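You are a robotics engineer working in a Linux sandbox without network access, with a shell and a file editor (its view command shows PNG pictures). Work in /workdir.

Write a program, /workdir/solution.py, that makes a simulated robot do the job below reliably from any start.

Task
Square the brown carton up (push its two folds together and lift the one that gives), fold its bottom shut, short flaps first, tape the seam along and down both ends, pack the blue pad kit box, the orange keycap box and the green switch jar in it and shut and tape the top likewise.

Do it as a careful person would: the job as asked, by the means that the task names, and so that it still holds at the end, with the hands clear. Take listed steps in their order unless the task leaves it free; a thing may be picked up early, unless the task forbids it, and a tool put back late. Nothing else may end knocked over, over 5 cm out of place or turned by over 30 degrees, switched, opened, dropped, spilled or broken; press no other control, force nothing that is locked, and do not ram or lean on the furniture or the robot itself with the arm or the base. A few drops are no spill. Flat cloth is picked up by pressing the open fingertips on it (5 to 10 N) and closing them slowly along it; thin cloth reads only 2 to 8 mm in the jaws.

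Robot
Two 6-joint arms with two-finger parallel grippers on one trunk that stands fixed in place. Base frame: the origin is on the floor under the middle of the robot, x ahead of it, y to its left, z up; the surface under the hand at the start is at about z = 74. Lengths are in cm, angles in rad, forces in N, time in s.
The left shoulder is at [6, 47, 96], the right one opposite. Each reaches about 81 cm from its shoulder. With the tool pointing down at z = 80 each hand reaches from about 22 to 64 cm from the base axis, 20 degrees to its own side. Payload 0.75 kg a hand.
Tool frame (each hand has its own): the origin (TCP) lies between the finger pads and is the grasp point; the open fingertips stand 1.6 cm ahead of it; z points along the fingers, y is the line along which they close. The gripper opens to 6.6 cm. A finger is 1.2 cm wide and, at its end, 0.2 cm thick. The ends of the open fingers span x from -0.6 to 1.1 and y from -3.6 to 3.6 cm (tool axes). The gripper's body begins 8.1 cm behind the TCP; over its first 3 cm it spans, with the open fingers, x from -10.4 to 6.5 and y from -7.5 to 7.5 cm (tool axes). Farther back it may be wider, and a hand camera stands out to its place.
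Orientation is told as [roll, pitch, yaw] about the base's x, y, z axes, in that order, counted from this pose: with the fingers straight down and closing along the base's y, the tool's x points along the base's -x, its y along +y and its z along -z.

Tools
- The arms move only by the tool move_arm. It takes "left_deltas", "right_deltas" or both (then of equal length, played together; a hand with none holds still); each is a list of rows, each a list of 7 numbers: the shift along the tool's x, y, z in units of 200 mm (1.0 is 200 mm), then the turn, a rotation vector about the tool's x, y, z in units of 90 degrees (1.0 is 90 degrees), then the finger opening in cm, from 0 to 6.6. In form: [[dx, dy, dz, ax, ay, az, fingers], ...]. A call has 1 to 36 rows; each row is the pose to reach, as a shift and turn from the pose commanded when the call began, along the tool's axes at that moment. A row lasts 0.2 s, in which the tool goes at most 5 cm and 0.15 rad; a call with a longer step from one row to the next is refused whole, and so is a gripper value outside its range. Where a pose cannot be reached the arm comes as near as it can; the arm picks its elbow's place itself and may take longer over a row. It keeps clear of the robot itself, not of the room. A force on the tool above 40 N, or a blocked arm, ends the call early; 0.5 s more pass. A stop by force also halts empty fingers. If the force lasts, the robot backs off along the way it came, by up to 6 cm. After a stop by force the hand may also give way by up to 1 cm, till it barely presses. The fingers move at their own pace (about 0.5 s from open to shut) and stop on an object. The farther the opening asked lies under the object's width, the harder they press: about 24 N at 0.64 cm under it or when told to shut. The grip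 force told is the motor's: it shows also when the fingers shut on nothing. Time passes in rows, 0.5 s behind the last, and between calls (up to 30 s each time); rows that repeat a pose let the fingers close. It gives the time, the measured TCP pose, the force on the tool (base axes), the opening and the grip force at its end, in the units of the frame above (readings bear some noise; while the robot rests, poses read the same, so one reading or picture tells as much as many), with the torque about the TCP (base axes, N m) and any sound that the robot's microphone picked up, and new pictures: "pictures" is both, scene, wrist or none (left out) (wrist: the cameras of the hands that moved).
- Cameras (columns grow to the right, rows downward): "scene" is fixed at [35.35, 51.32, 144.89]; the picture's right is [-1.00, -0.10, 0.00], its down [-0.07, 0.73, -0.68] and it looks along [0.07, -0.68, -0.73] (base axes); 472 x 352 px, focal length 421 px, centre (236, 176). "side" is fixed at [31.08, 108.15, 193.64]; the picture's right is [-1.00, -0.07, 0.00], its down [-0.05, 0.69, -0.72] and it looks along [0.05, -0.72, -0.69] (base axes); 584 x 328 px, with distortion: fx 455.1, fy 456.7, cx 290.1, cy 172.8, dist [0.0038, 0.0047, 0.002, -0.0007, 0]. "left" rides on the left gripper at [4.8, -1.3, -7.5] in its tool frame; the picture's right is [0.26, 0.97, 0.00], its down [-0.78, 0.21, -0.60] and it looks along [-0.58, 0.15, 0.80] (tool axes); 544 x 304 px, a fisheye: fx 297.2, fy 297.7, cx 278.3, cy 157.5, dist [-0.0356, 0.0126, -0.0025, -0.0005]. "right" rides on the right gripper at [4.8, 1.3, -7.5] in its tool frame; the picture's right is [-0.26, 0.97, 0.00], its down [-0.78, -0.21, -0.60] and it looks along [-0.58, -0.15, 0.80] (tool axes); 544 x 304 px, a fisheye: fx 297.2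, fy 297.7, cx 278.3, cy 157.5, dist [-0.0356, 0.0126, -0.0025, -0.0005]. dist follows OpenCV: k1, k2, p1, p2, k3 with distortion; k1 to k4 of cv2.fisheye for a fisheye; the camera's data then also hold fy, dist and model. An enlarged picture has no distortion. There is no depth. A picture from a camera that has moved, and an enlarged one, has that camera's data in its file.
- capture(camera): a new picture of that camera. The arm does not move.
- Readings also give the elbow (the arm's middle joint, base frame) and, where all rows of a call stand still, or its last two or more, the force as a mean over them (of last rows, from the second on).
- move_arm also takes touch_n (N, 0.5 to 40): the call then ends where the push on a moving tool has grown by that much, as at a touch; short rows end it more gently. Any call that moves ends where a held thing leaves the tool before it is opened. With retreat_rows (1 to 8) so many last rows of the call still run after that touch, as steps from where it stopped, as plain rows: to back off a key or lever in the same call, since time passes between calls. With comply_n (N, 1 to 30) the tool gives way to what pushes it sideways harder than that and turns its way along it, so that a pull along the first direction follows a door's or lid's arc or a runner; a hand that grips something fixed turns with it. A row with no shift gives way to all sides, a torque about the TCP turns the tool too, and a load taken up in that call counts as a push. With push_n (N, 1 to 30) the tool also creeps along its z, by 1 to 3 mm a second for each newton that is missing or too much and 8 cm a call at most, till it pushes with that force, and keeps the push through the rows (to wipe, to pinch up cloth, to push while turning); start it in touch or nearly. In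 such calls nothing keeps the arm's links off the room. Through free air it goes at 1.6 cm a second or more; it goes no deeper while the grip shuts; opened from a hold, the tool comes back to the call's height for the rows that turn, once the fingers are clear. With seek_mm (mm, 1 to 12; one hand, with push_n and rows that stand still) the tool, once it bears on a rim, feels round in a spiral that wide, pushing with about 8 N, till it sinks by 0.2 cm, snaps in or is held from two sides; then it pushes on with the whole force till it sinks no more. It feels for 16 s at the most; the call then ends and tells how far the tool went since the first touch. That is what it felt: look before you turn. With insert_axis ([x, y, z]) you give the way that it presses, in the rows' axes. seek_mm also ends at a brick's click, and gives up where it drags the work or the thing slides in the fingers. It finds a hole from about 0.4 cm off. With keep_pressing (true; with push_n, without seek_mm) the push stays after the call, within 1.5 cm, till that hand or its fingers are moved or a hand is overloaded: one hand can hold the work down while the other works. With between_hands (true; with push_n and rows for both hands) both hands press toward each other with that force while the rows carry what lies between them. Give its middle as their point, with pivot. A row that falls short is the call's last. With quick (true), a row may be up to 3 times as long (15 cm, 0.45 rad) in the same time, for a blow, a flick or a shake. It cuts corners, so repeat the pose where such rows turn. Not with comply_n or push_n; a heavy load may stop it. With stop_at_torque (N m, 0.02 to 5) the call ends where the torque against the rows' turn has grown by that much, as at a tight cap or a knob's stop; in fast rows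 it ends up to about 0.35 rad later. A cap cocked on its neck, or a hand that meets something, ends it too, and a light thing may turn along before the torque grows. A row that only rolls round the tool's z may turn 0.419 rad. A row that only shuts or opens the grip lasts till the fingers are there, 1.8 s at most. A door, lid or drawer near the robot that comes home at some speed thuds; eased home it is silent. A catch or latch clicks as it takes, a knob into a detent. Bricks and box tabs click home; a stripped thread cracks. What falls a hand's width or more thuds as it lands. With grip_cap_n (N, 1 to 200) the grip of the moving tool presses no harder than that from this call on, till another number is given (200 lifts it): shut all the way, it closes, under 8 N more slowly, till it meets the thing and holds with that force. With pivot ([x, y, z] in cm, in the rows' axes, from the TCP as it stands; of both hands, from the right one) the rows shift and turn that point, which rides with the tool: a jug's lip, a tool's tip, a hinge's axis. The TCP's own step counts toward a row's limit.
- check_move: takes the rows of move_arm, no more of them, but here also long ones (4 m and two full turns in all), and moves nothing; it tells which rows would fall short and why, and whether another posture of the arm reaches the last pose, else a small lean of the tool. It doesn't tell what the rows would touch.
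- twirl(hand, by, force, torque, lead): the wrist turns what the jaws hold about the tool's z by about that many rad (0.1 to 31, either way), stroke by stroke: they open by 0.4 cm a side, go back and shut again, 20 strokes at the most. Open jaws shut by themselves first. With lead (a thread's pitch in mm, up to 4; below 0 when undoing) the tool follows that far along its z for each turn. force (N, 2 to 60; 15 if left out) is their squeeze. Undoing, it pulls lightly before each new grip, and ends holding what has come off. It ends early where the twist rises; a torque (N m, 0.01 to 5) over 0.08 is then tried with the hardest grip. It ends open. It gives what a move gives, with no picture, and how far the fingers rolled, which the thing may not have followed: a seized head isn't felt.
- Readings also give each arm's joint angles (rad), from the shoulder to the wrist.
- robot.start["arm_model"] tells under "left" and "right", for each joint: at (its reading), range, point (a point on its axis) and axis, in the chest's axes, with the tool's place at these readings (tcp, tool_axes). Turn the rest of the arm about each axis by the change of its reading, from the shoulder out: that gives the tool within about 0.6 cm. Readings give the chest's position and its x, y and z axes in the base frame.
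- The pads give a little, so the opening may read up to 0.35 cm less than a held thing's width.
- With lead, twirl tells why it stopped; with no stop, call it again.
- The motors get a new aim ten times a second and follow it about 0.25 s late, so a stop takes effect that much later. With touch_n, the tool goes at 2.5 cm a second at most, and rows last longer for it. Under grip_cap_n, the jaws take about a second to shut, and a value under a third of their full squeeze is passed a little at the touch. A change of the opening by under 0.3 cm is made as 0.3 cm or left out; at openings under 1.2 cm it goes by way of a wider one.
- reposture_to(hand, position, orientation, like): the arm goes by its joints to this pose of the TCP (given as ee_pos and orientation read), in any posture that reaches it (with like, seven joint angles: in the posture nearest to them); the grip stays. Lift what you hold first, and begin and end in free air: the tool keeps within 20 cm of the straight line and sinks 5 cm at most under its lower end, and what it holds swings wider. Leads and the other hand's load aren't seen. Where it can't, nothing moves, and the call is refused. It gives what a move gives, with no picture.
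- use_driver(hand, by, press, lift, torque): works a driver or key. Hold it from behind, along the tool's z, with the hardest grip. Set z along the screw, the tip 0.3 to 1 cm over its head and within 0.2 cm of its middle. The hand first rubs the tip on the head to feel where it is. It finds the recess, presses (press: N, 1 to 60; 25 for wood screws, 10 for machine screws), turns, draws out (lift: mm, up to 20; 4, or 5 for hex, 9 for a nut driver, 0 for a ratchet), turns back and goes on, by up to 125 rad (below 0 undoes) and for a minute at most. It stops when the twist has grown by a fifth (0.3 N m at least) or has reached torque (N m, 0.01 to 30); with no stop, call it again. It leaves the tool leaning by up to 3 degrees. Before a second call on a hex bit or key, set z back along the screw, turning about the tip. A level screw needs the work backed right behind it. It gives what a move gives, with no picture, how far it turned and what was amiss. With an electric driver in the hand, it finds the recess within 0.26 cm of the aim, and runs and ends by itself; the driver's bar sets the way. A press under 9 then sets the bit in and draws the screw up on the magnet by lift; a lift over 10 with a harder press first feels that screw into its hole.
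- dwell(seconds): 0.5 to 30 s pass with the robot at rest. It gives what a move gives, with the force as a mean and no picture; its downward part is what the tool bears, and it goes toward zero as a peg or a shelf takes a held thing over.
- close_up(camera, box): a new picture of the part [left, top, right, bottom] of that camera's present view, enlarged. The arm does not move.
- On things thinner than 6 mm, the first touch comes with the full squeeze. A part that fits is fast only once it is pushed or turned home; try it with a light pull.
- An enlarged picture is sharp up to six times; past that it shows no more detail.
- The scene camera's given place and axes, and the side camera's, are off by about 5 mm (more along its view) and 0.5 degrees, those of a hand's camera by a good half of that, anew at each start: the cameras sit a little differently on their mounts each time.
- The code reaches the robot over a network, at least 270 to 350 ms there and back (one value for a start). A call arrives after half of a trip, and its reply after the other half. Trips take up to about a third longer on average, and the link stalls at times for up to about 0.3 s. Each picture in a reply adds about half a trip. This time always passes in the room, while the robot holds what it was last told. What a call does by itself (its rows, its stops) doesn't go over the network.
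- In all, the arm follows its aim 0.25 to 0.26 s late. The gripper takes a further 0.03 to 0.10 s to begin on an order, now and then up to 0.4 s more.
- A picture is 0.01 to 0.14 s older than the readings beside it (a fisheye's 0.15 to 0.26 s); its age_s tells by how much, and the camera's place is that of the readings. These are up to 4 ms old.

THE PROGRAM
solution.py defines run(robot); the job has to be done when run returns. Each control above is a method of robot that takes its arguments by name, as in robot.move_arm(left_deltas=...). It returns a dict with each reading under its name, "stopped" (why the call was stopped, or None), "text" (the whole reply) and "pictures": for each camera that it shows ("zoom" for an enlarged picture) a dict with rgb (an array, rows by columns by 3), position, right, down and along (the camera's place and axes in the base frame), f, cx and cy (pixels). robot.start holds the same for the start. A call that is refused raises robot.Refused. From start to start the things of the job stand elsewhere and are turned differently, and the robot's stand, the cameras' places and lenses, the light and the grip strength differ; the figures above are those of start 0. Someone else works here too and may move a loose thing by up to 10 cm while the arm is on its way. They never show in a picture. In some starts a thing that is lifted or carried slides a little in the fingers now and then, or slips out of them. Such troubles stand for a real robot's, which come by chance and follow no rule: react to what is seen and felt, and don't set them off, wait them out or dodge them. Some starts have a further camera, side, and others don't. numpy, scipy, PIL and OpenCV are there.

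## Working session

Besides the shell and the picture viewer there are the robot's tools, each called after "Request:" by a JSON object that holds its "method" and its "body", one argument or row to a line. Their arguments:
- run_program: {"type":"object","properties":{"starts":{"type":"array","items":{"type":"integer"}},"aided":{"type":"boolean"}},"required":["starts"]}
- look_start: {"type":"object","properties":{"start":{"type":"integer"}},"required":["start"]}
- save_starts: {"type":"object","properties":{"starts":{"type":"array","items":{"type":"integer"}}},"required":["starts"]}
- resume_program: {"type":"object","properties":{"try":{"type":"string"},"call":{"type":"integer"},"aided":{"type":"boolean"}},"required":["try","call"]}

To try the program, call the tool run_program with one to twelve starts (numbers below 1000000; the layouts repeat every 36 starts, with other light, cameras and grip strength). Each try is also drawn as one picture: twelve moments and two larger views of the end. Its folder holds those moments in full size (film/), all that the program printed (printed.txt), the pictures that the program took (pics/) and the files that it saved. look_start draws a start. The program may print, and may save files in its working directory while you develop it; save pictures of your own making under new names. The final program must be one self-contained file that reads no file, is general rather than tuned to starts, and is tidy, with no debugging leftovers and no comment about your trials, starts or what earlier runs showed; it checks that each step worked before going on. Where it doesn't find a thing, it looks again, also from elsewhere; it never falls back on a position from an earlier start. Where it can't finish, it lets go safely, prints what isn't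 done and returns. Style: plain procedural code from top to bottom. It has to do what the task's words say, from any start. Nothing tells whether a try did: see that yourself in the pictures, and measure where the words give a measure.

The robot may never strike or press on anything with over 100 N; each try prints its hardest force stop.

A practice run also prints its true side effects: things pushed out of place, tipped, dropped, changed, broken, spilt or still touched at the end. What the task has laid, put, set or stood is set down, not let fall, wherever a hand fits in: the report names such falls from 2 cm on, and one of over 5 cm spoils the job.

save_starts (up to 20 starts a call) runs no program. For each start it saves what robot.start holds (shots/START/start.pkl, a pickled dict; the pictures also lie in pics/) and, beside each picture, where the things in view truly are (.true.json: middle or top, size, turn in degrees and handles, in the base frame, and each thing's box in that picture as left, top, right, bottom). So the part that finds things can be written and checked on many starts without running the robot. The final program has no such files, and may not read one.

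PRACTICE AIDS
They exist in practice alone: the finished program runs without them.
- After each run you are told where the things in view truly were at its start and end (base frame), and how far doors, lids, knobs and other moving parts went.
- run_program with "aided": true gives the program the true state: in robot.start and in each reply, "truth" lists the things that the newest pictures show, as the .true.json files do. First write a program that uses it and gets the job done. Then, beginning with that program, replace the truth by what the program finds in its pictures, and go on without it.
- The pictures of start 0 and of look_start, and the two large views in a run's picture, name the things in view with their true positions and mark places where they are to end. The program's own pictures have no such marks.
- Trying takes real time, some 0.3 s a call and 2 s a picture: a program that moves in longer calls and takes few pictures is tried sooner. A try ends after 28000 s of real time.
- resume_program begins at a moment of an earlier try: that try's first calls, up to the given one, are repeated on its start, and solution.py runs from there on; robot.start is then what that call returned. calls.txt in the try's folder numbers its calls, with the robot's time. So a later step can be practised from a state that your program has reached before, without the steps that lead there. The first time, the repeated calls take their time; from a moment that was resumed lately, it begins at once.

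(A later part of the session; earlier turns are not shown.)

```bash
cd /workdir && sed -n 420,720p src/c_job.py
```

```text
    move(left=fold_stop(c, u, -2, 1.6), right=clear(angle, -4, 1), step=0.8)
    bear_down(['left'], 0.42)
    lift = pose('left')[0][2] - fold_stop(c, u, 0, 0)[0][2]
    steps = np.linspace(angle, 90, 7)
    move(left=fold_stop(c, u, -0.4, lift + 0.1), right=clear(angle, -0.6, 0.8), step=0.7)
    stopped = move(left=[fold_stop(c, u, 0.3, lift - 0.15, np.clip(a - 10, 32, 43)) for a in steps], right=[clear(a, 0.3) for a in steps], step=0.7)
    st('90', ['right']); note('90')  #dev
    if stopped or not bear_down(['right'], 0.5, 2.5):
        move(right=[clear(a, -1) for a in (80, 65, 50, 35)], step=1)
        move(left=shifted('left', -2 * u + 2 * UP), right=shifted('right', 4 * u + UP), step=1)
        return
    press = astride(90)[0][2] - S['aim']['right'][0][2]
    log('press', round(press, 2))  #dev
    move(right=astride(95, 0, press), step=0.7)
    move(left=[fold_stop(c, u, -6, 3, 43), fold_stop(c, u, -16, 18, 43)])
    move(right=[astride(a, 0, press - 0.4 * (a > 115)) for a in range(100, 137, 4)], step=0.8)
    st('136', ['right']); note('136')  #dev
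    wait(4)
    move(right=[astride(a, 0, press - 0.8) for a in range(130, 89, -5)], step=0.6)
    move(right=[shifted('right', u + 1.5 * UP), shifted('right', 3 * u + 5 * UP)], step=0.8)


def square(c, u, goal):
    """Makes a square tube of the flat carton; gives its place, direction and angle."""
    feet = [(1.3, 0), (1.55, 0), (1.05, 0), (1.3, 0.35), (1.8, 0), (0.8, 0.35), (1.3, 0)]
    for _ in range(14):
        c, u, angle, _ = find_tube(c, u)
        mark('tube')  #dev
        if 80 < angle < 104:
            return c, u, angle
        astray = max(np.linalg.norm(c - goal), abs(heading(u) + 90) / 2.5)
        if astray > (1.6 if angle < 9 else 5.5) and angle < 50:
            c, u = drag_flat(c, u, goal, angle)
        elif angle >= 9:
            bend_square(c, u, angle)
        elif feet:
            pop_open(c, u, *feet.pop(0))
    raise Failed('the carton is not squared up')


def stand_up(c, u, angle):
    """Takes the lying tube by its upper wall and stands it bottom up on the work place."""
    w = np.cross(UP, u)
    r = axes(w, u)
    middle = c + 7.5 * cos(angle) * u + (BOARD + 7.5 * sin(angle)) * UP
    edge = c + 15 * cos(angle) * u + (BOARD * 1.5 + 15 * sin(angle)) * UP - (WALL / 2 + FLAP) * w
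    travel(right=(*within_reach('right', at(c, 101) - 5 * w + 12 * u, axes(-UP, u - w)), OPEN))

    def enter(depth, rise=0.0):
        poses = [(edge + depth * w + (rise - max(depth, 0) / 2 * tan(dip)) * UP, turn(-u, dip) @ r) for dip in range(0, 27, 2)]
        return next((p for p in poses if reachable('right', *p)), poses[-1])

    if move(right=[enter(-3.5, 6), enter(-3.5, 0.8)] + [enter(d) for d in (-1, 2, 5, 7, 8.6)], step=1.5):
        return move(right=[enter(-3.5, 0.8), enter(-3.5, 8)], step=1.5)
    fingers(0, ['right'])
    st('pinch', ['right'])  #dev
    place, f, _ = work_place('bottom')
    via, yaw = vec(37, -11, TABLE), wrap(heading(-f) - heading(u))

    def carry(p, height, pitch, spin=0.0):
        m = turn(UP, spin) @ turn(-u, pitch)
        return at(p, TABLE + height) + m @ (edge + 8.6 * w - middle), m @ r

    path = [carry(middle + t * (via - middle), h, a) for t, h, a in ((0, 9.9, 0), (0.4, 13.9, 15), (0.8, 15.9, 35), (1, 16.4, 55), (1, 16.2, 75), (1, 15.4, 90))]
    path += [carry(via, 15.4, 90, t * yaw) for t in (0.33, 0.66, 1)] + [carry(place, 15.4, 90, yaw)]
    for _ in range(3):
        if move(right=path, step=2) and opening('right') > 0.1:
            path = [shifted('right', vec(2, 0, 1))] + path[np.argmin([gap(p, pose('right'))[1] for p in path]):]
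        else:
            break
    move(right=carry(place, WALL / 2 + FLAP - 0.3, 90, yaw), step=0.7)
    fingers(3, ['right'])
    move(right=shifted('right', 13 * UP))


def shift_carton(c, f, top, goal, g):
    """Takes the open carton by its right long flap and wall and sets it down where it should stand."""
    def grip(p, f, rise):
        return at(p, top + FLAP - BOARD - 7.5 + rise) - (WIDTH + BOARD) / 2 * np.cross(UP, f), axes(-UP, -f)

    travel(right=(*within_reach('right', *grip(c, f, 12)), OPEN))
    settle(['right'])
    move(right=[within_reach('right', *grip(c, f, 8)), grip(c, f, 0)], step=1.5)
    fingers(0, ['right'])
    move(right=[grip(c, f, 1.2), grip(goal, g, 1.2), grip(goal, g, -0.2)], step=1)
    fingers(4, ['right'])
    move(right=within_reach('right', *grip(goal, g, 13)))


# ---------------------------------------------------------------- flaps

def flap_pose(hand, c, f, top, long, angle, radius, g, lean, back, rise=0.0):
    """The hand's pose that has its outer fingertip on a flap, leaning outward and toward the shoulder; and the flap's own way."""
    inward = -SIDE[hand] * np.cross(UP, f) if long else SIDE[hand] * f
    x = -f if long else SIDE[hand] * np.cross(UP, f)
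    hinge = at(c, top - BOARD * (1 if long else 2)) - (WIDTH if long else LENGTH) / 2 * inward
    along, out = sin(angle) * inward + cos(angle) * UP, sin(angle) * UP - cos(angle) * inward
    for more in range(0, 21, 2):
        r = axes(tan(lean) * inward - tan(back + more) * x - UP, x)
        p = tip(hinge + radius * along + BOARD * out + rise * UP, r, abs(g), -np.sign(r[:, 1] @ inward) * g / 2)
        if stretch(hand, *p[:2]) < REACH:
            break
    return p, along


def both(step):
    return step if isinstance(step, dict) else dict.fromkeys(HANDS, step)


def flap_moves(place, steps, step=1.0):
    return move(**{h: [flap_pose(h, *place, *both(s)[h])[0] for s in steps] for h in both(steps[0])}, step=step)


def flap_approach(place, first):
    """Comes in along each flap, which lies a good twenty degrees inside of its first step, and from above."""
    paths = {}
    for h, s in both(first).items():
        (p, r, g), _ = flap_pose(h, *place, *s)
        along = flap_pose(h, *place, min(s[0] + 22, 0), *s[1:])[1]
        paths[h] = [(p + 3 * along + (1.5 + 2 * np.hypot(*along[:2]) + 1.5 * (s[2] < 0)) * UP, r, g), (p + 3 * along, r, g), (p, r, g)]
    travel(**{h: path[0] for h, path in paths.items()})
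    move(**paths, step=1.5)
    settle()


def flap_push(place, steps):
    """Pushes flaps through these steps, making up for what each arm trails; tells whether they went freely."""
    trail = {h: np.zeros(3) for h in HANDS}
    for step in map(both, steps):
        goals = {h: flap_pose(h, *place, *s) for h, s in step.items()}
        for _ in range(3):
            stopped = move(**{h: (p - trail[h], r, g) for h, ((p, r, g), _) in goals.items()}, step=0.7)
            flap_note(step, place) if DEV.get('flaps') else None  #dev
            if stopped or any(opening(h) > abs(s[2]) + 0.8 or held_up(h) > 3.5 for h, s in step.items()):
                log('  flap blocked'); flap_note(step, place); zoom('blocked', at(place[0], place[2] + 2), 17)  #dev
                return False
            behind = 0
            for h, ((p, _, _), along) in goals.items():
                miss = trail[h] + 0.8 * (pose(h)[0] - p)
                miss -= (miss @ along) * along * (step[h][0] < 100)
                miss *= min(1, 3 / max(np.linalg.norm(miss), 1e-6))
                behind = max(behind, np.linalg.norm(miss - trail[h]) * (step[h][0] < 60))
                trail[h] = miss
            if behind < 0.5:
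                break
    return True


def flap_leave():
    move(**{h: (*pose(h), 4.5) for h in HANDS}, step=1.5)
    move(**{h: within_reach(h, at(pose(h)[0], 103), pose(h)[1]) for h in HANDS}, step=1.5)


SHORT_STEPS = [(-24, 5, 5, 8, 24), (5, 5, 4.4, 14, 24), (20, 5, 4.4, 17, 23), (36, 5, 4.4, 21, 20), (54, 5, 4.4, 26, 15),
               (72, 5, 4.4, 29, 10), (90, 5, 4.4, 30, 7), (98, 4.8, 2.6, 27, 6), (108, 4.6, 0, 22, 6), (122, 4.5, 0, 15, 5),
               (133, 4.4, 0, 11, 5), (142, 4.3, 0, 7, 5), (149, 4.3, 0, 5, 5), (155, 4.3, 0, 4, 5)]
LONG_STEPS = [(-35, 5.2, 4.8, 28, 0), (-15, 5, 4.4, 28, 0), (5, 5.2, 4.2, 30, 0), (15, 5.2, 4.2, 32, 0), (25, 5.2, 4.2, 36, 0), (36, 5.2, 4.2, 40, 0),
              (48, 5.1, 4.2, 46, 0), (62, 5, 3.6, 51, 0), (78, 4.8, 2.6, 50, 0), (93, 4.8, 1.6, 46, 0)]
LONG_HOLD = (94, 4, 0, 42, 0)
LONG_RELEASE = [(70, 5, 1.6, 44, 0), (45, 5.2, 1.6, 42, 0), (30, 5.5, 1.6, 42, 0, 5)]


def fold_shorts(c, f, top, now, most):
    """Folds the short flaps in and creases them, bent past flat, so that they stay down."""
    place = (c, f, top, False)
    steps = [{h: max((t for t in SHORT_STEPS if t[0] <= min(s[0], most[h]))) for h in HANDS} for s in SHORT_STEPS if s[0] > min(min(now) - 35, 60)]
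    flap_approach(place, {h: (min(s[0], angle - 24), *s[1:]) for (h, s), angle in zip(steps[0].items(), now)})
    if not flap_push(place, steps[1:] + steps[-1:]):
        return flap_leave()
    flap_moves(place, [(120, 4.3, 0, 14, 5), (90, 4.5, 0, 14, 8), (60, 5, 0, 14, 14), (60, 5, 0, 14, 26, 8)], 1.5)


def long_start(now):
    return min(now, 0) - 22, 5.2, 4.8, 28, 0


def long_steps(now):
    """The steps that bring a long flap from this angle to flat."""
    return [s for s in LONG_STEPS if s[0] > now - 10]


def fold_longs(c, f, top, now):
    """Folds and creases both long flaps at once."""
    place = (c, f, top, True)
    flap_approach(place, dict(zip(HANDS, map(long_start, now))))
    if not flap_push(place, long_steps(min(*now, 0)) + LONG_STEPS[-1:]):
        return flap_leave()
    flap_moves(place, LONG_RELEASE, 1.5)


def fold_longs_in_turn(c, f, top, now):
    """The left hand, astride its long flap, keeps the near short flap down while the right folds the other; then it folds its own."""
    place, now = (c - 5 * f, f, top, True), np.minimum(now, 0)
    flap_approach(place, {'left': (now[0] - 22, 5.5, OPEN, 12, 5), 'right': long_start(now[1])})
    astride = (0, -1.4, 5.8, 10, 5)
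    steps = [{'left': (-65, 2.3, OPEN, 12, 5)}, {'left': astride}] + [{'left': astride, 'right': s} for s in long_steps(now[1])[:-1] + [LONG_HOLD]]
    if not flap_push(place, steps):
        return flap_leave()
    flap_moves(place, [{'left': s} for s in ((-70, 2, OPEN, 12, 5), (-45, 5.5, OPEN, 15, 5), (-38, 5, 4.8, 28, 0))], 1.5)
    if not flap_push(place, [{'left': s} for s in long_steps(-8) + LONG_STEPS[-1:]]):
        return flap_leave()
    flap_moves(place, LONG_RELEASE, 1.5)


def fold_last_long(c, f, top, now):
    """One hand presses its flap shut and so keeps the carton in place while the other folds the flap that still stands."""
    place, (hand, other) = (c, f, top, True), [HANDS[k] for k in np.argsort(now)]
    flap_approach(place, {hand: long_start(min(now)), other: long_steps(20)[0]})
    if not flap_push(place, [{other: s} for s in long_steps(40)[:-1] + [LONG_HOLD, (99, *LONG_HOLD[1:])]]):
        return flap_leave()
    if not flap_push(place, [{hand: s} for s in long_steps(min(*now, 0)) + LONG_STEPS[-1:]]):
        return flap_leave()
    flap_moves(place, LONG_RELEASE, 1.5)


def spread_longs(c, f, top):
    """Hooks the long flaps from inside and bends them outward to make room for the hand."""
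    place = (c, f, top, True)
    flap_approach(place, (24, 5.2, -OPEN, 8, 8))
    flap_push(place, [(angle, 5.2, -OPEN, 8, 8) for angle in (0, -12, -24, -36, -50, -64)])
    note('spread')  #dev
    flap_moves(place, [(-45, 5.2, -OPEN, 8, 8), (-15, 5.5, -OPEN, 8, 8), (-15, 5.5, -OPEN, 8, 8, 8)], 1.5)


# ---------------------------------------------------------------- taping

def gun_path(c, nose):
    """From the lying gun's handle up to where it hangs in the fingers, swung nose down against the hand."""
    tcp = at(c, TABLE + 2.9) + turn(UP, heading(nose)) @ GUN_GRIP
    options = sorted(((yaw, roll) for yaw in range(-6, 7, 2) for roll in range(-6, 7, 2)), key=np.linalg.norm)
    for yaw, roll in options:
        r = turn(UP, yaw) @ turn(nose, roll) @ axes(-UP, nose)
        path = [(at(tcp + 5 * (a / 62) ** 2 * nose, TABLE + 20.85 * sin(a + 8)), r) for a in (0, 15, 30, 45, 62)]
        path.append((path[-1][0] + UP, r))
        rolls = [joints('right', *p)[5] for p in path + [(tcp + 9 * UP, r)]]
        if np.ptp(rolls) < 1 and np.abs(rolls).max() < HIGH[5] - 0.06:
            return path
    raise Failed('the tape gun is out of reach')


def gun_pose(c, f, top, a, h, lean, across=0.0):
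    """The right hand's pose that has the roller a along the seam and h over it, the gun leaning toward the robot as nearly so as the arm reaches."""
    l, (roller, gun) = np.cross(UP, f), S['gun']
    turns = [turn(l, -lean - more) @ np.column_stack([-UP, f, -l]) @ gun.T for more in sorted(range(-12, 13), key=abs)]
    poses = [(at(c, top + h) + a * f + across * l - r @ roller, r) for r in turns]
    return min(poses, key=lambda p: max(stretch('right', *p), REACH + 0.4))


def roller_at(c, f, top):
    """How far the roller is along the seam, and how high over it."""
    p, r = pose('right')
    return np.array([f, UP]) @ (p + r @ S['gun'][0] - at(c, top))


def holding_gun():
    return 1.6 < opening('right') < 2.8 and S['grip']['right'] == 0


def reach_for_gun(c, nose):
    """Comes down over the gun's handle, looking at it on the way; gives the path that lifts it, or None if it no longer lies there."""
    path = gun_path(c, nose)
    travel(right=(path[0][0] + 14 * UP, path[0][1], OPEN))
    for height in (10, 4):
        move(right=(path[0][0] + height * UP, path[0][1]))
        settle(['right'])
        seen = see_gun(*look('right'), [np.r_[c[:2], heading(nose)]], 3)
        told_gun(seen)  #dev
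        if not seen or np.linalg.norm(seen[0] - c) > 2.8:
            return None
        across = np.cross(UP, nose)
        shift = (seen[0] - c + GUN_GRIP[0] * (seen[1] - nose)) @ across * across
        c, path = c + shift, [(p + shift, r) for p, r in path]
    return path


def take_gun():
    """Lifts the gun in a loose grip, so that it swings nose down, and then holds it tight."""
    for _ in range(4):
        c, nose = find_gun()
        if np.linalg.norm(c - S['home'][0]) > 4:
            S['home'] = ((c + S['home'][0]) / 2, S['home'][1])
        path = reach_for_gun(c, nose)
        if path and not move(right=(*path[0], 5), step=1.5):
            fingers(0, ['right'], grip_cap_n=10)
            if holding_gun():
                move(right=path[1:], step=1.5)
            fingers(0 if holding_gun() else 5, ['right'], grip_cap_n=200)
            st('gun up', ['right'])  #dev
            if holding_gun():
                move(right=within_reach('right', *shifted('right', 6 * UP)[:2]))
                gun = axes(vec(cos(GUN_STOP), 0, -sin(GUN_STOP)), vec(sin(GUN_STOP), 0, cos(GUN_STOP))).T
                S['gun'] = (gun @ (GUN_ROLLER - GUN_GRIP + 0.5 * way(0)), gun)
                return
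    raise Failed('the tape gun is not picked up')


def return_gun():
    """Sets the gun's nose on the table and lowers its handle, which turns in the fingers."""
    c, nose = S['home']
    path = gun_path(c - 1.2 * nose, nose)
    above = within_reach('right', path[-1][0] + 7 * UP, path[-1][1])
```

```bash
cd /workdir && sed -n 720,1003p src/c_job.py; cat src/d_main.py
```

```text
    above = within_reach('right', path[-1][0] + 7 * UP, path[-1][1])
    if travel(right=above):
        reposture('right', *above)
    need(gap(pose('right'), above)[0] < 3, 'the tape gun is not put back')
    move(right=path[-1])
    move(right=path[-2::-1], step=1.2)
    fingers(5, ['right'])
    move(right=shifted('right', 9 * UP))
    told_gun(S['home'])  #dev


def sight_side(c, f, top):
    """The left camera sees the held gun and the carton from the side, until the roller is where it is thought to be. Tells whether it is."""
    l = np.cross(UP, f)
    for ahead in (2, 4, 0, 6, 3):
        go_clear(left=look_pose('left', at(c, top + 14) + ahead * f + 32 * l, at(c, top + 3) + 10 * f))
        settle(['right'])
        (p, r), (roller, gun) = pose('right'), S['gun']
        view, known = onto_side(*look('left'), standing(S['carton']))
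        (seen, seen_axes), share = see_from_side(view, p + r @ roller, r @ gun, f)
        told_held(f'side {known:.2f}', seen, seen_axes, share, c, f, top)  #dev
        if known > 0.4 and share > 0.5:
            S['gun'] = (r.T @ (seen - p), r.T @ seen_axes)
            roll((c, f, top), [(15, 1.5, 18)], 1)
            if np.linalg.norm(np.cross(seen - p - r @ roller, l)) < 1.2:
                return True
    return False


def sight_front(c, f, top, widest, bias=(0, 0)):
    """The left camera sees the held gun along the seam: that tells how far it is off the seam and tilted."""
    l, (p, r), (roller, gun) = np.cross(UP, f), pose('right'), S['gun']
    view = onto_seam(*look('left'), c, f, top)
    (seen, seen_axes), share = see_from_front(view, p + r @ roller, r @ gun, f, np.arange(-widest, widest + 1.0))
    told_held('front', seen, seen_axes, share, c, f, top)  #dev
    r, tilt = S['aim']['right'][1], np.degrees(np.arcsin(seen_axes[2, 2])) - bias[1]
    S['gun'] = (roller + r.T @ l * ((seen - c) @ l - bias[0]), r.T @ turn(f, -tilt) @ r @ gun)


def hold_seam(c, f, top):
    """The left hand's open fingers press both long flaps shut near the robot."""
    r = axes(tan(25) * f - UP, -f)
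    spot = at(c, top) + max(-6.5, (S['edge'] + 1.5 - c[0]) / f[0]) * f
    travel(left=tip(spot + 9 * UP, r, OPEN))
    settle(['left'])
    move(left=[tip(spot + 5 * UP, r, OPEN), tip(spot + UP, r, OPEN), tip(spot - 0.6 * UP, r, 4)], step=1)
    move(left=tip(spot - 1.5 * UP, r, 4), step=0.5)


def hold_beside(c, f, top, way_there, a, across, press):
    """The left hand, leaning in from the left, goes this way and presses its shut fingers on the flaps."""
    l = np.cross(UP, f)
    r, spot = axes(tan(10) * f - l - UP, -f), at(c, top) + a * f + across * l
    move(left=[shifted('left', 3.5 * UP)] + [tip(spot + p @ np.array([f, l, UP]), r, 0) for p in (*way_there, vec(0, 0, 1), vec(0, 0.4, -press))], step=1.5)


def roll(place, steps, step):
    return move(right=[gun_pose(*place, *s) for s in steps], step=step, spin=0.05)


def rub_wall(place, outside, lean, depth, strokes):
    """Rolls down and up a wall, harder and to either side until the tape has been heard to run."""
    start = S['rips']
    for a, across in strokes:
        roll(place, [(outside, -1.5, lean, across)], 1)
        before = S['rips']  #dev
        roll(place, [(a, -1.5, lean, across)], 0.5)
        pressed = S['rips']  #dev
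        roll(place, [(a, -depth, lean, across)], 0.3)
        gun_note('wall', *place); down = S['rips']  #dev
        roll(place, [(a, -0.5, lean, across)], 0.3)
        log('     rips', a, across, pressed - before, down - pressed, S['rips'] - down)  #dev
        if S['rips'] - start > 2:
            break


def climb_far_end(place):
    """Tapes the far wall and rolls over its corner; tells whether the roller rests on top."""
    rub_wall(place, 14.5, 7, 5.8, [(8.7, 1.1), (8, 1.5), (7.6, 0.4), (7.2, 2.4)])
    for h in (2.3, 3.4, 4.5):
        roll(place, [(10, h - 1.2, 12, 0.5), (10.3, h, 12), (9.9, h - 0.4, 12), (9.9, -0.8, 12), (8.5, -1.0, 10)], 0.25)
        gun_note('on', *place)  #dev
        if roller_at(*place)[0] < 11.5 and roller_at(*place)[1] > 0:
            return True
    return False


def roll_along(place, end):
    """Rolls along the seam to this station; tells whether the roller got there on top."""
    roll(place, [(min(roller_at(*place)[0], 8.5) - 0.2, -1.0, 10), (end, -1.0, 10)], 0.5)
    gun_note('along', *place)  #dev
    a, h = roller_at(*place)
    return holding_gun() and a < end + 3.5 and h > -0.3


def press_near_end(place):
    """Draws the tape over the near corner and, the gun laid back, rolls it onto the near wall."""
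    roll(place, [(-13, -0.8, 10), (-15, 2.5, 16)], 0.25)
    roll(place, [(-15, 2.5, 35), (-15, 2.5, 76)], 0.7)
    hold_beside(*place, [vec(0, 0, 3)], 2, 0, 2)
    rub_wall(place, -14.3, 76, 3.8, [(-8.8, -0.4), (-8.2, 0.7), (-7.8, -1.5), (-7.2, 0)])
    roll(place, [(-9.3, 4, 76, -0.4), (-10, 7, 76)], 0.3)
    roll(place, [(-9, 9, 50)], 1)


def lay_strip(place, line):
    """With the flaps held shut: up the far wall, along the seam and down the near wall."""
    if climb_far_end(line):
        sight_front(*place, 4, (0.3, -2))
        if roll_along(line, 2.5):
            hold_beside(*place, [vec(-8, 2, 4), vec(0, 1, 3)], 2, 6, 1.1)
            if roll_along(line, -10):
                press_near_end(line)


def tape(c, f, top, across):
    """Brings the gun in from the right, sights it, lays one strip and takes it away again."""
    l = np.cross(UP, f)
    place = (c, f, top)
    p, r = gun_pose(*place, 15.5, 2.5, 18)
    outside = (at(p - 26 * l - 3 * f, 106), r)
    travel(right=outside)
    move(right=[(p - 14 * l, r), (p, r)])
    if holding_gun() and sight_side(*place):
        hold_seam(*place)
        for widest in (6, 3):
            settle(['right'])
            sight_front(*place, widest)
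            roll(place, [(15, 1.5, 18)], 1)
        gun_note('hover', c, f, top); mark('hover')  #dev
        lay_strip(place, (c + across * l, f, top))
        move(left=[shifted('left', -4 * S['aim']['left'][1][:, 2]), shifted('left', 5 * l + 8 * UP)], step=1)
        mark('taped')  #dev
    a, h = roller_at(*place)
    rise = 3 * f if a > 11.5 else max(6.5 - h, 0) * UP
    move(right=[shifted('right', rise), shifted('right', rise - 12 * l)], step=2)
    travel(right=outside)


def untaped(c, f, top, views):
    """Looks at both ends of the carton too, and names the stretches that lack tape."""
    l, x = np.cross(UP, f), np.r_[S['carton'][:4], SHUT, S['carton'][8]]
    go_clear(left=look_pose('left', at(c, top + 12) - 22 * f + 17 * l, at(c, top - 2) - 10 * f),
             right=look_pose('right', at(c, top + 13) + 19 * f - 19 * l, at(c, top - 2) + 10 * f))
    close = look(*HANDS)
    x, share, errors = fit(close, standing, BROWN, x, vec(0, 0, 0, 1, 0, 0, 0, 0, 0), 3)
    close = list(map(corrected, close, errors))
    marks = tape_marks(close, x)
    marks[1] = np.convolve(tape_marks(views[:2] + close, x)[1], (0.5, 0.5), 'valid')
    log('   marks', round(share, 2), ' | '.join(' '.join('%d' % (100 * v) for v in m) for m in marks))  #dev
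    return [name for name, mark in zip(('far end', 'seam', 'near end'), marks) if mark.min() < 0.07]


def tape_end(end, c, f, top, flaps):
    """Tapes the shut end, again as long as a stretch has not stuck; gives the carton's place."""
    missing, states = ['seam'], [flaps]
    for across in (0, 0.4, -0.4, 0, 0.4, -0.4):
        c, f = slide_in_place(end, c, f, states)
        rest('left')
        take_gun()
        tape(c, f, top, across)
        if holding_gun():
            return_gun()
        states = [SHUT, CREASED] if 'seam' in missing else [SHUT]
        c, f, flaps, views = find_standing(c, f, top, *states)
        missing = untaped(c, f, top, views) if min(flaps[2:]) > 80 else ['seam']
        note('closed', True, 14); log('missing', missing); mark('closed')  #dev
        if not missing:
            break
    need(min(flaps[2:]) > 80, f'the {end} is not taped')
    S['flaws'] += [f"the {end}'s {name} is not wholly taped" for name in missing]
    return c, f


# ---------------------------------------------------------------- shutting an end, turning the carton over

def astray(c, f, goal, g):
    """By how many degrees the standing carton has to be turned, if it is not where it should be; else None."""
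    yaw = wrap(heading(g) - heading(f))
    log('placed?', (c - goal)[:2], round(-yaw))  #dev
    return np.clip(yaw, -40, 40) if np.linalg.norm(c - goal) > 2 or abs(yaw) > 6 else None


def slide_in_place(end, c, f, states):
    """Slides the carton, its upper flaps folded, to where the gun has room at both its ends; gives where it then stands."""
    goal, g, top = work_place(end, 39 if end == 'top' else 35)
    for _ in range(3):
        yaw = astray(c, f, goal, g)
        if yaw is None:
            break
        drag(c, f, goal, yaw, {h: SIDE[h] * vec(-7.5, 5, 0) for h in HANDS}, top, 9, 0.6)
        c, f, *_ = find_standing(goal, turn(UP, yaw) @ f, top, *states)
    return c, f


def stand_ready(end, c, f, flaps):
    """Sees that the open carton stands on its work place."""
    goal, g, top = work_place(end)
    for _ in range(3):
        yaw = astray(c, f, goal, g)
        if yaw is None:
            break
        shift_carton(c, f, top, goal, turn(UP, yaw) @ f)
        c, f, flaps, _ = find_standing(goal, turn(UP, yaw) @ f, top, UPRIGHT)
    return c, f, top, flaps


def erect(c, u, goal):
    """Squares the carton and stands it bottom up on its work place, anew if it has fallen over."""
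    for last in (False, False, True):
        c, u, angle = square(c, u, goal)
        rest('left')
        stand_up(c, u, angle)
        mark('standing')  #dev
        try:
            return stand_ready('bottom', *find_standing(*work_place('bottom'), UPRIGHT)[:3])
        except Failed:
            need(not last, 'the carton is not stood up')
            u = None


def shut_end(end, c, f, top, flaps):
    """Folds the upper flaps, short ones first; gives the carton's place and flap angles."""
    packed = end == 'top'
    most, least_rest = ({'left': 133, 'right': 149}, vec(70, 80)) if packed else (both(155), vec(83, 83))
    for _ in range(3):
        fold_shorts(c, f, top, flaps[:2], most)
        c, f, flaps, _ = find_standing(c, f, top, np.r_[85, 85, flaps[2:]])
        mark('shorts')  #dev
        if all(flaps[:2] > least_rest):
            break
    need(min(flaps[:2]) > 65, f'the short {end} flaps are not folded')
    for _ in range(4):
        if max(flaps[2:]) > 36:
            fold_last_long(c, f, top, flaps[2:])
        elif packed or min(flaps[:2]) < 80:
            fold_longs_in_turn(c, f, top, flaps[2:])
        else:
            fold_longs(c, f, top, flaps[2:])
        c, f, flaps, _ = find_standing(c, f, top, np.r_[np.minimum(flaps[:2], 89), 50, 50])
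        mark('longs')  #dev
        if min(flaps[2:]) > 36:
            break
    need(min(flaps[2:]) > 33, f'the long {end} flaps are not folded')
    return c, f, top, flaps


def flip(c, f):
    """Takes the carton between the fingertips of both hands by its long walls and turns it over."""
    grip = FLAP + 2.8
    height = WALL + FLAP + BOARD - grip
    place, g, _ = work_place('top')
    place, g = place + vec(-0.5, -0.3, 0), turn(UP, 2) @ g
    via = vec(max(38, place[0]), -4, TABLE)

    def hands(p, z, f, out, roll):
        l = np.cross(UP, f)
        return {h: tip(at(p, TABLE + z) + SIDE[h] * (WIDTH / 2 + BOARD + out) * l, turn(l, roll + FLIP_ROLL[h]) @ axes(-SIDE[h] * l, -f), 2.2) for h in HANDS}

    def play(steps, step):
        path = [hands(*s) for s in steps]
        return move(**{h: [p[h] for p in path] for h in HANDS}, step=step, spin=0.09)

    travel(**hands(c, 22, f, 4, 0))
    play([(c, grip, f, 2.5, 0)], 2)
    settle()
    play([(c, grip, f, -1.2, 0)], 0.5)
    st('squeeze'); note('squeeze')  #dev
    play([(c, grip + 2, f, -1.2, 0)] + [(via, 18, way(-12), -1.2, a) for a in range(0, 181, 30)] + [(place, height + 4, g, -1.2, 180)], 1.5)
    st('turned'); note('turned')  #dev
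    play([(place, height - 0.3, g, -1.2, 180)], 0.8)
    play([(place, height, g, 2.5, 180), (place, 24, g, 4, 180)], 2)


def turn_over(c, f):
    """Turns the carton until its taped end no longer shows; gives its place and flap angles."""
    for _ in range(3):
        flip(*slide_in_place('bottom', c, f, [SHUT]))
        c, f, flaps, views = find_standing(*work_place('top'), UPRIGHT)
        log('   still taped?', np.median(tape_marks(views[:2], np.r_[S['carton'][:4], SHUT, 0])[1]))  #dev
        if np.median(tape_marks(views[:2], np.r_[S['carton'][:4], SHUT, 0])[1]) < 0.25:
            return c, f, flaps
        c, f, *_ = find_standing(c, f, work_place('bottom')[2], SHUT)
    raise Failed('the carton is not turned over')


# ---------------------------------------------------------------- the job

def job():
    c, u = survey()
    goal = squaring_place(*S['home'])
    rest('right')
    clear_room(work_room(c, u, goal), outline(c, u, -11, 26, -13, 13))
    mark('cleared')  #dev
    c, f = tape_end('bottom', *shut_end('bottom', *erect(c, u, goal)))
    c, f, top, _ = stand_ready('top', *turn_over(c, f))
    mark('flipped')  #dev
    spread_longs(c, f, top)
    mark('spread')  #dev
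    c, f, flaps = pack(c, f, top)
    tape_end('top', *shut_end('top', c, f, top, flaps))


def let_go():
    """Lays down what a hand still holds and takes both hands clear."""
    if 'gun' in S and holding_gun():
        return_gun()
    rest(*HANDS)


def run(robot):
    robot = start(robot)  #dev
    #final begin(robot)
    try:
        job()
    except (Failed, robot.Refused) as trouble:
        S['flaws'].append(f'{trouble}, and the steps after that are not done')
    except Exception:  #dev
        import traceback; log('CRASH', traceback.format_exc()[-900:])  #dev
    let_go()
    log('END', S['flaws'])  #dev
    print('Not done: ' + '; '.join(S['flaws']) if S['flaws'] else 'The carton is packed, shut and taped.')
```

```bash
cd /workdir && cat src/b_vision.py
```

```text
# ---------------------------------------------------------------- pictures

BLUR = 0.5
FINGER = np.array([(x, y, z) for z, xs, ys in ((1.8, (-0.4, 1.2), (-0.25, 0.5)), (-5.4, (-2.9, 3.4), (0.3, 3.6))) for x in xs for y in ys])


def ramp(x, zero, one):
    return np.clip((x - zero) / (one - zero), 0, 1)


def project(view, points):
    local = (points - view['place']) @ view['axes']
    return view['centre'] + view['f'] * local[..., :2] / np.maximum(local[..., 2:], 0.5)


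def on_plane(view, pixels, z):
    rays = np.concatenate([(pixels - view['centre']) / view['f'], np.ones_like(pixels[..., :1])], -1) @ view['axes'].T
    return view['place'] + rays * (z - view['place'][2]) / np.minimum(rays[..., 2:], -0.02)


def sample(image, pixels):
    if not pixels.size:
        return np.zeros(pixels.shape[:-1] + image.shape[2:])
    flat = np.clip(pixels, -9, 9999).reshape(-1, 2).astype(np.float32)
    rows = np.resize(flat, (len(flat) // 1000 + 1, 1000, 2))
    values = cv2.remap(image, rows, None, cv2.INTER_LINEAR).reshape(-1, *image.shape[2:])
    return values[:len(flat)].reshape(*pixels.shape[:-1], *image.shape[2:])


def cover(view, parts, scale=1.0):
    """The mask of these convex parts in the view."""
    mask = np.zeros(np.round(np.array(view['seen'].shape) * scale).astype(int), np.uint8)
    for part in parts:
        cv2.fillConvexPoly(mask, cv2.convexHull(np.round(16 * (scale * (project(view, part) + 0.5) - 0.5)).astype(np.int32)), 1, shift=4)
    return mask


def grain(view, parts):
    """The size of a pixel on these parts."""
    return np.linalg.norm(np.vstack(parts).mean(0) - view['place']) / view['f']


def blobs(shows):
    mask = cv2.morphologyEx((shows > 0.5).astype(np.uint8), cv2.MORPH_CLOSE, np.ones((5, 5)))
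    return cv2.findContours(mask, cv2.RETR_EXTERNAL, cv2.CHAIN_APPROX_SIMPLE)[0]


def solid(shows):
    """A colour's map with the print inside its patches filled in."""
    shows = shows.astype(np.float32)
    for blob in blobs(shows):
        cv2.fillConvexPoly(shows, cv2.convexHull(blob), 1)
    return shows


def make_view(name, reply):
    """A picture without distortion, its camera, and for each colour a map of where it shows."""
    picture = reply['pictures'][name]
    rgb, f, centre = picture['rgb'].astype(np.float32), picture['f'], vec(picture['cx'], picture['cy']) - 0.5
    seen = np.ones(rgb.shape[:2], np.float32)
    view = dict(name=name, place=vec(*picture['position']), axes=np.column_stack([picture[k] for k in ('right', 'down', 'along')]), f=f)
    if picture.get('model') == 'fisheye':
        lens = np.array([[f, 0, centre[0]], [0, picture['fy'], centre[1]], [0, 0, 1]])
        centre = vec(360, 200)
        maps = cv2.fisheye.initUndistortRectifyMap(lens, vec(*picture['dist']), np.eye(3), np.array([[f, 0, 360], [0, f, 200], [0, 0, 1.0]]), (720, 400), cv2.CV_32FC1)
        rgb, seen = cv2.remap(rgb, *maps, cv2.INTER_CUBIC, borderMode=cv2.BORDER_REPLICATE).clip(0, 255), cv2.remap(seen, *maps, cv2.INTER_NEAREST)
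    view.update(centre=centre, seen=seen, pivot=view['place'], tool=view['axes'], error=S['error'][name], doubt=S['doubt'][name])
    if name in HANDS:
        p, r = reading(reply, name)
        view.update(pivot=p, tool=r)
        seen[cover(view, [p + ((FINGER + (0, reply[name + '_opening'] / 2, 0)) * (1, side, 1)) @ r.T for side in (-1, 1)]) > 0] = 0
    logs = np.log(cv2.GaussianBlur(rgb, (0, 0), 0.8) + 4)
    light, a, b = logs.mean(2), logs[..., 0] - logs[..., 1], logs[..., 1] - logs[..., 2]
    grey = (seen > 0) & (light > 4.7) & (np.hypot(a, b - 0.05) < 0.18) & (rgb.max(2) < 252)
    if grey.sum() > S['white'].get(name, (0,))[0]:
        S['white'][name] = (grey.sum(), np.median(a[grey]), np.median(b[grey]), np.median(light[grey]))
    _, a0, b0, light0 = S['white'].get(name, (0, 0, 0.05, 5.3))
    a, b, light = a - a0, b - b0, light - light0
    dark = cv2.morphologyEx(((light < -1.05) & (abs(cv2.blur(a, (3, 3))) < 0.13)).astype(np.uint8), cv2.MORPH_OPEN, np.ones((3, 3)))
    red, amber = ramp(a - b, 0.2, 0.4) * ramp(a, 0.3, 0.45), ramp(a, 0.26, 0.34) * ramp(b - a, 0.1, 0.2) * ramp(b, 0.45, 0.6)
    view.update(rgb=cv2.GaussianBlur(rgb, (0, 0), 0.6), light=light, a=a, b=b, clear=seen * (1 - dark), red=red, gun=np.maximum(red, amber),
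                tape=np.maximum(ramp(light, -0.8, -1.2), ramp(a, 0.36, 0.48)), any=np.ones_like(a),
                brown=ramp(a, 0.09, 0.18) * ramp(b, 0.1, 0.22) * ramp(a, 0.52, 0.42) * (1 - dark),
                orange=solid(seen * ramp(a, 0.22, 0.32) * ramp(1.2 * a - b, -0.04, 0.03) * ramp(b - 0.45 * a, 0, 0.06)),
                blue=solid(seen * ramp(a, -0.12, -0.26) * ramp(b, 0.02, -0.08)), green=ramp(a, -0.15, -0.3) * ramp(b, 0.1, 0.25))
    return view


def look(*cameras):
    return [make_view(name, S['reply'] | {'pictures': S['robot'].capture(camera=name)['pictures']}) for name in cameras]


def corrected(view, error):
    """The view with its camera turned about the hand, or itself, and shifted."""
    m = view['tool'] @ Rot.from_rotvec(np.radians(error[:3])).as_matrix() @ view['tool'].T
    return view | dict(axes=m @ view['axes'], place=view['pivot'] + m @ (view['place'] - view['pivot']) + error[3:])


# ---------------------------------------------------------------- fitting a model's edges to pictures

def block(origin, *sides):
    return origin + np.array([(i, j, k) for i in (0, 1) for j in (0, 1) for k in (0, 1)]) @ np.array(sides)


def drum(centre, axis, radius):
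    ring = axes(axis, vec(0.6, 0.5, 0.62)) @ np.array([way(a) for a in range(0, 360, 18)]).T
    return np.vstack([centre + radius * ring.T + side * axis / 2 for side in (-1, 1)])


def hidden(view, points, parts, owner=-1):
    """Which points lie behind a part other than their own."""
    rays, behind = points - view['place'], False
    for k, part in enumerate(parts):
        planes = ConvexHull(part).equations
        slope, room = rays @ planes[:, :3].T, -planes[:, :3] @ view['place'] - planes[:, 3]
        reach = room / np.where(abs(slope) < 1e-9, 1e-9, slope)
        enter, leave = np.where(slope < 0, reach, 0).max(-1), np.where(slope >= 0, reach, 9).min(-1)
        behind |= (owner != k) & (enter < leave) & (enter < 1 - 0.1 / np.linalg.norm(rays, axis=-1))
    return behind


def contours(view, parts, spacing=5):
    """Points on the parts' visible contours: as blends of two corners, with their outward normal, and whether they are on the whole's outline."""
    corners, starts = np.vstack(parts), np.cumsum([0] + [len(part) for part in parts])
    pixels, sides = project(view, corners), []
    for k in range(len(parts)):
        hull = starts[k] + cv2.convexHull(pixels[starts[k]:starts[k + 1]].astype(np.float32), returnPoints=False).ravel()
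        sides += [(i, j, k) for i, j in zip(hull, np.roll(hull, -1))]
    sides = np.array(sides)
    spans = pixels[sides[:, 1]] - pixels[sides[:, 0]]
    counts = np.minimum(np.linalg.norm(spans, axis=1) / spacing + 0.6, 60).astype(int)
    side = np.repeat(np.arange(len(sides)), counts)
    t = ((np.arange(len(side)) - (np.cumsum(counts) - counts)[side] + 0.5) / counts[side])[:, None]
    ends, owner, normal = sides[side, :2], sides[side, 2], spans[side, ::-1] * (1, -1) / np.linalg.norm(spans[side], axis=1, keepdims=True)
    spots = corners[ends[:, 0]] * (1 - t) + corners[ends[:, 1]] * t
    points = project(view, spots)
    keep = (sample(view['clear'], points) > 0.9) & ~hidden(view, spots, parts, owner)
    mask = cover(view, parts)
    outer = sample(mask, points + 2.5 * normal) + sample(mask, points + 5 * normal) == 0
    return dict(ends=ends[keep], t=t[keep], owner=owner[keep], normal=normal[keep], outer=outer[keep], pixels=points[keep])


def match_edges(view, points, colours, reach):
    """For each contour point the best edge along its normal: how far off it is and how sure."""
    steps = np.arange(-reach - 3, reach + 4)
    lines = points['pixels'][:, None] + steps[:, None] * points['normal'][:, None]
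    rgb, clear, own = sample(view['rgb'], lines), sample(view['clear'], lines), np.zeros(lines.shape[:2])
    for colour in set(colours):
        mine = np.array(colours)[points['owner']] == colour
        own[mine] = sample(view[colour], lines[mine])
    change = np.linalg.norm(rgb[:, 4:-2] - rgb[:, 2:-4], axis=2)
    sharp = ramp(change / (rgb.mean((1, 2))[:, None] + 30), 0.04, 0.3)
    peak = (change >= np.roll(change, 1, 1)) & (change >= np.roll(change, -1, 1))
    fitting = np.where((points['outer'] & (np.array(colours)[points['owner']] != 'any'))[:, None], ramp(own[:, :-6] - own[:, 6:], 0.1, 0.7), 0.6 * own[:, :-6] * own[:, 6:])
    sure = sharp * peak * fitting * clear[:, :-6] * clear[:, 6:]
    sure[:, [0, -1]] = 0
    n, best = np.arange(len(sure)), np.argmax(sure * np.exp(-0.7 * (steps[3:-3] / reach) ** 2), axis=1).clip(1, 2 * reach - 1)
    before, top, after = (change[n, best + k] for k in (-1, 0, 1))
    return steps[3:-3][best] + BLUR + ((after - before) / (4 * top - 2 * before - 2 * after + 1e-6)).clip(-0.5, 0.5), sure[n, best]


def best_shift(view, parts, colour, reach):
    """The shift in the picture, by up to reach cm, at which the parts best cover a patch of this colour; and how well they do."""
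    inside = cover(view, parts, 0.25).astype(np.float32)
    rim = cv2.dilate(inside, np.ones((7, 7))) - inside
    x, y, w, h = cv2.boundingRect((inside + rim).astype(np.uint8))
    if not w:
        return np.zeros(2), 0.0
    shows = cv2.resize((2 * view[colour] - 1) * view['clear'], inside.shape[::-1], interpolation=cv2.INTER_AREA)
    n = int(reach / grain(view, parts) / 4)
    scores = cv2.matchTemplate(np.pad(shows, n)[y:y + h + 2 * n, x:x + w + 2 * n], (inside - 0.7 * rim)[y:y + h, x:x + w], cv2.TM_CCORR)
    spot = np.unravel_index(scores.argmax(), scores.shape)
    return 4.0 * (vec(*spot[::-1]) - n), scores.max() * (4 * grain(view, parts)) ** 2


def solve(views, model, state, prior, spread, targets):
    """Least squares over the model's values and each camera's error, so that the contour points come onto their targets."""
    free, n = np.flatnonzero(spread > 0), len(state) - 6 * len(views)

    def residuals(x):
        state[free] = x
        corners, out = np.vstack(model(state[:n])), [(x - prior[free]) / spread[free]]
        for k, (view, (points, goal, weight)) in enumerate(zip(views, targets)):
            moved = corners[points['ends'][:, 0]] * (1 - points['t']) + corners[points['ends'][:, 1]] * points['t']
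            miss = np.sum((project(corrected(view, state[n + 6 * k:n + 6 * k + 6]), moved) - goal) * points['normal'], 1)
            out.append(miss * weight)
        return np.concatenate(out)

    state[free] = least_squares(residuals, state[free], x_scale=spread[free], max_nfev=3).x


def fit(views, model, colours, guess, spread, search=0, errors=None, capture=2.0):
    """Moves the model until its contours lie on the pictures' edges. Gives its values, the share of its outline that was found, and the cameras' errors."""
    n = len(guess)
    prior = np.concatenate([guess] + [view['error'] for view in views])
    spread = np.concatenate([spread] + [view['doubt'] for view in views])
    state = prior.copy() if errors is None else np.concatenate([guess, np.ravel(errors)])
    widest = min(capture / min(grain(view, model(guess)) for view in views), 48)
    for reach in [0] * bool(search) + [r for r in (48, 34, 22, 14, 9, 6) if r < 1.2 * widest] + [4, 3]:
        parts, targets, found, total = model(state[:n]), [], 0, 1e-6
        for view, error in zip(views, state[n:].reshape(-1, 6)):
            view = corrected(view, error)
            points = contours(view, parts)
            if reach:
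                off, sure = match_edges(view, points, colours, reach)
                goal, weight = points['pixels'] + off[:, None] * points['normal'], np.sqrt(sure / (1 + (2.5 * off / reach) ** 2)) / (0.6 * reach)
                hits = (sure > 0.2) * (abs(off) < max(1.6, 0.15 / grain(view, parts)))
                found, total = found + np.sum(hits * points['outer']), total + np.sum(points['outer'])
            else:
                shift, score = best_shift(view, parts, colours[0], search)
                goal, weight = points['pixels'] + shift, points['outer'] * (score > 0) / 20
            targets.append((points, goal, weight))
        solve(views, model, state, prior, spread, targets)
    return state[:n], found / total, state[n:].reshape(-1, 6)


# ---------------------------------------------------------------- the carton

def carton_parts(c, u, w, angle, flaps):
    """Walls and flaps of the carton about its middle; the flaps at its +w end, short ones first, have these angles, those at the other end the last one."""
    n = np.cross(w, u)
    slant = WIDTH * (cos(angle) * u + sin(angle) * n)
    a = c - (LENGTH * u + slant) / 2
    sides = [(a + slant, -slant), (a + LENGTH * u, slant), (a + LENGTH * u + slant, -LENGTH * u), (a, LENGTH * u)]
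    walls, upper, lower = [], [], []
    for k, (start, side) in enumerate(sides):
        out, half = unit(np.cross(side, w)), WALL / 2 - BOARD * (k < 2)
        walls.append(block(start - half * w, side, 2 * half * w, BOARD * out))
        start, side = start + 0.3 * unit(side), side - 0.6 * unit(side)
        for parts, end, bend in ((upper, w, flaps[k]), (lower, -w, flaps[4])):
            parts.append(block(start + half * end, side, (FLAP - 0.1 * (k < 2)) * (cos(bend) * end - sin(bend) * out), BOARD * (cos(bend) * out + sin(bend) * end)))
    return walls + upper + lower


def lying(x):
    """The tube on its front wall: that wall's middle, its direction, and the angle at the left fold."""
    u = way(x[2])
    return carton_parts(at(x, TABLE + BOARD) + WIDTH / 2 * (cos(x[3]) * u + sin(x[3]) * UP), u, np.cross(u, UP), x[3], np.zeros(5))


def standing(x):
    """The carton on end: middle, seam direction, shear, angles of the near, far, left and right flap, and of those below."""
    rise = FLAP if x[8] < 45 else BOARD
    return carton_parts(at(x, TABLE + rise + WALL / 2), way(x[2]), UP, x[3], x[4:])
```

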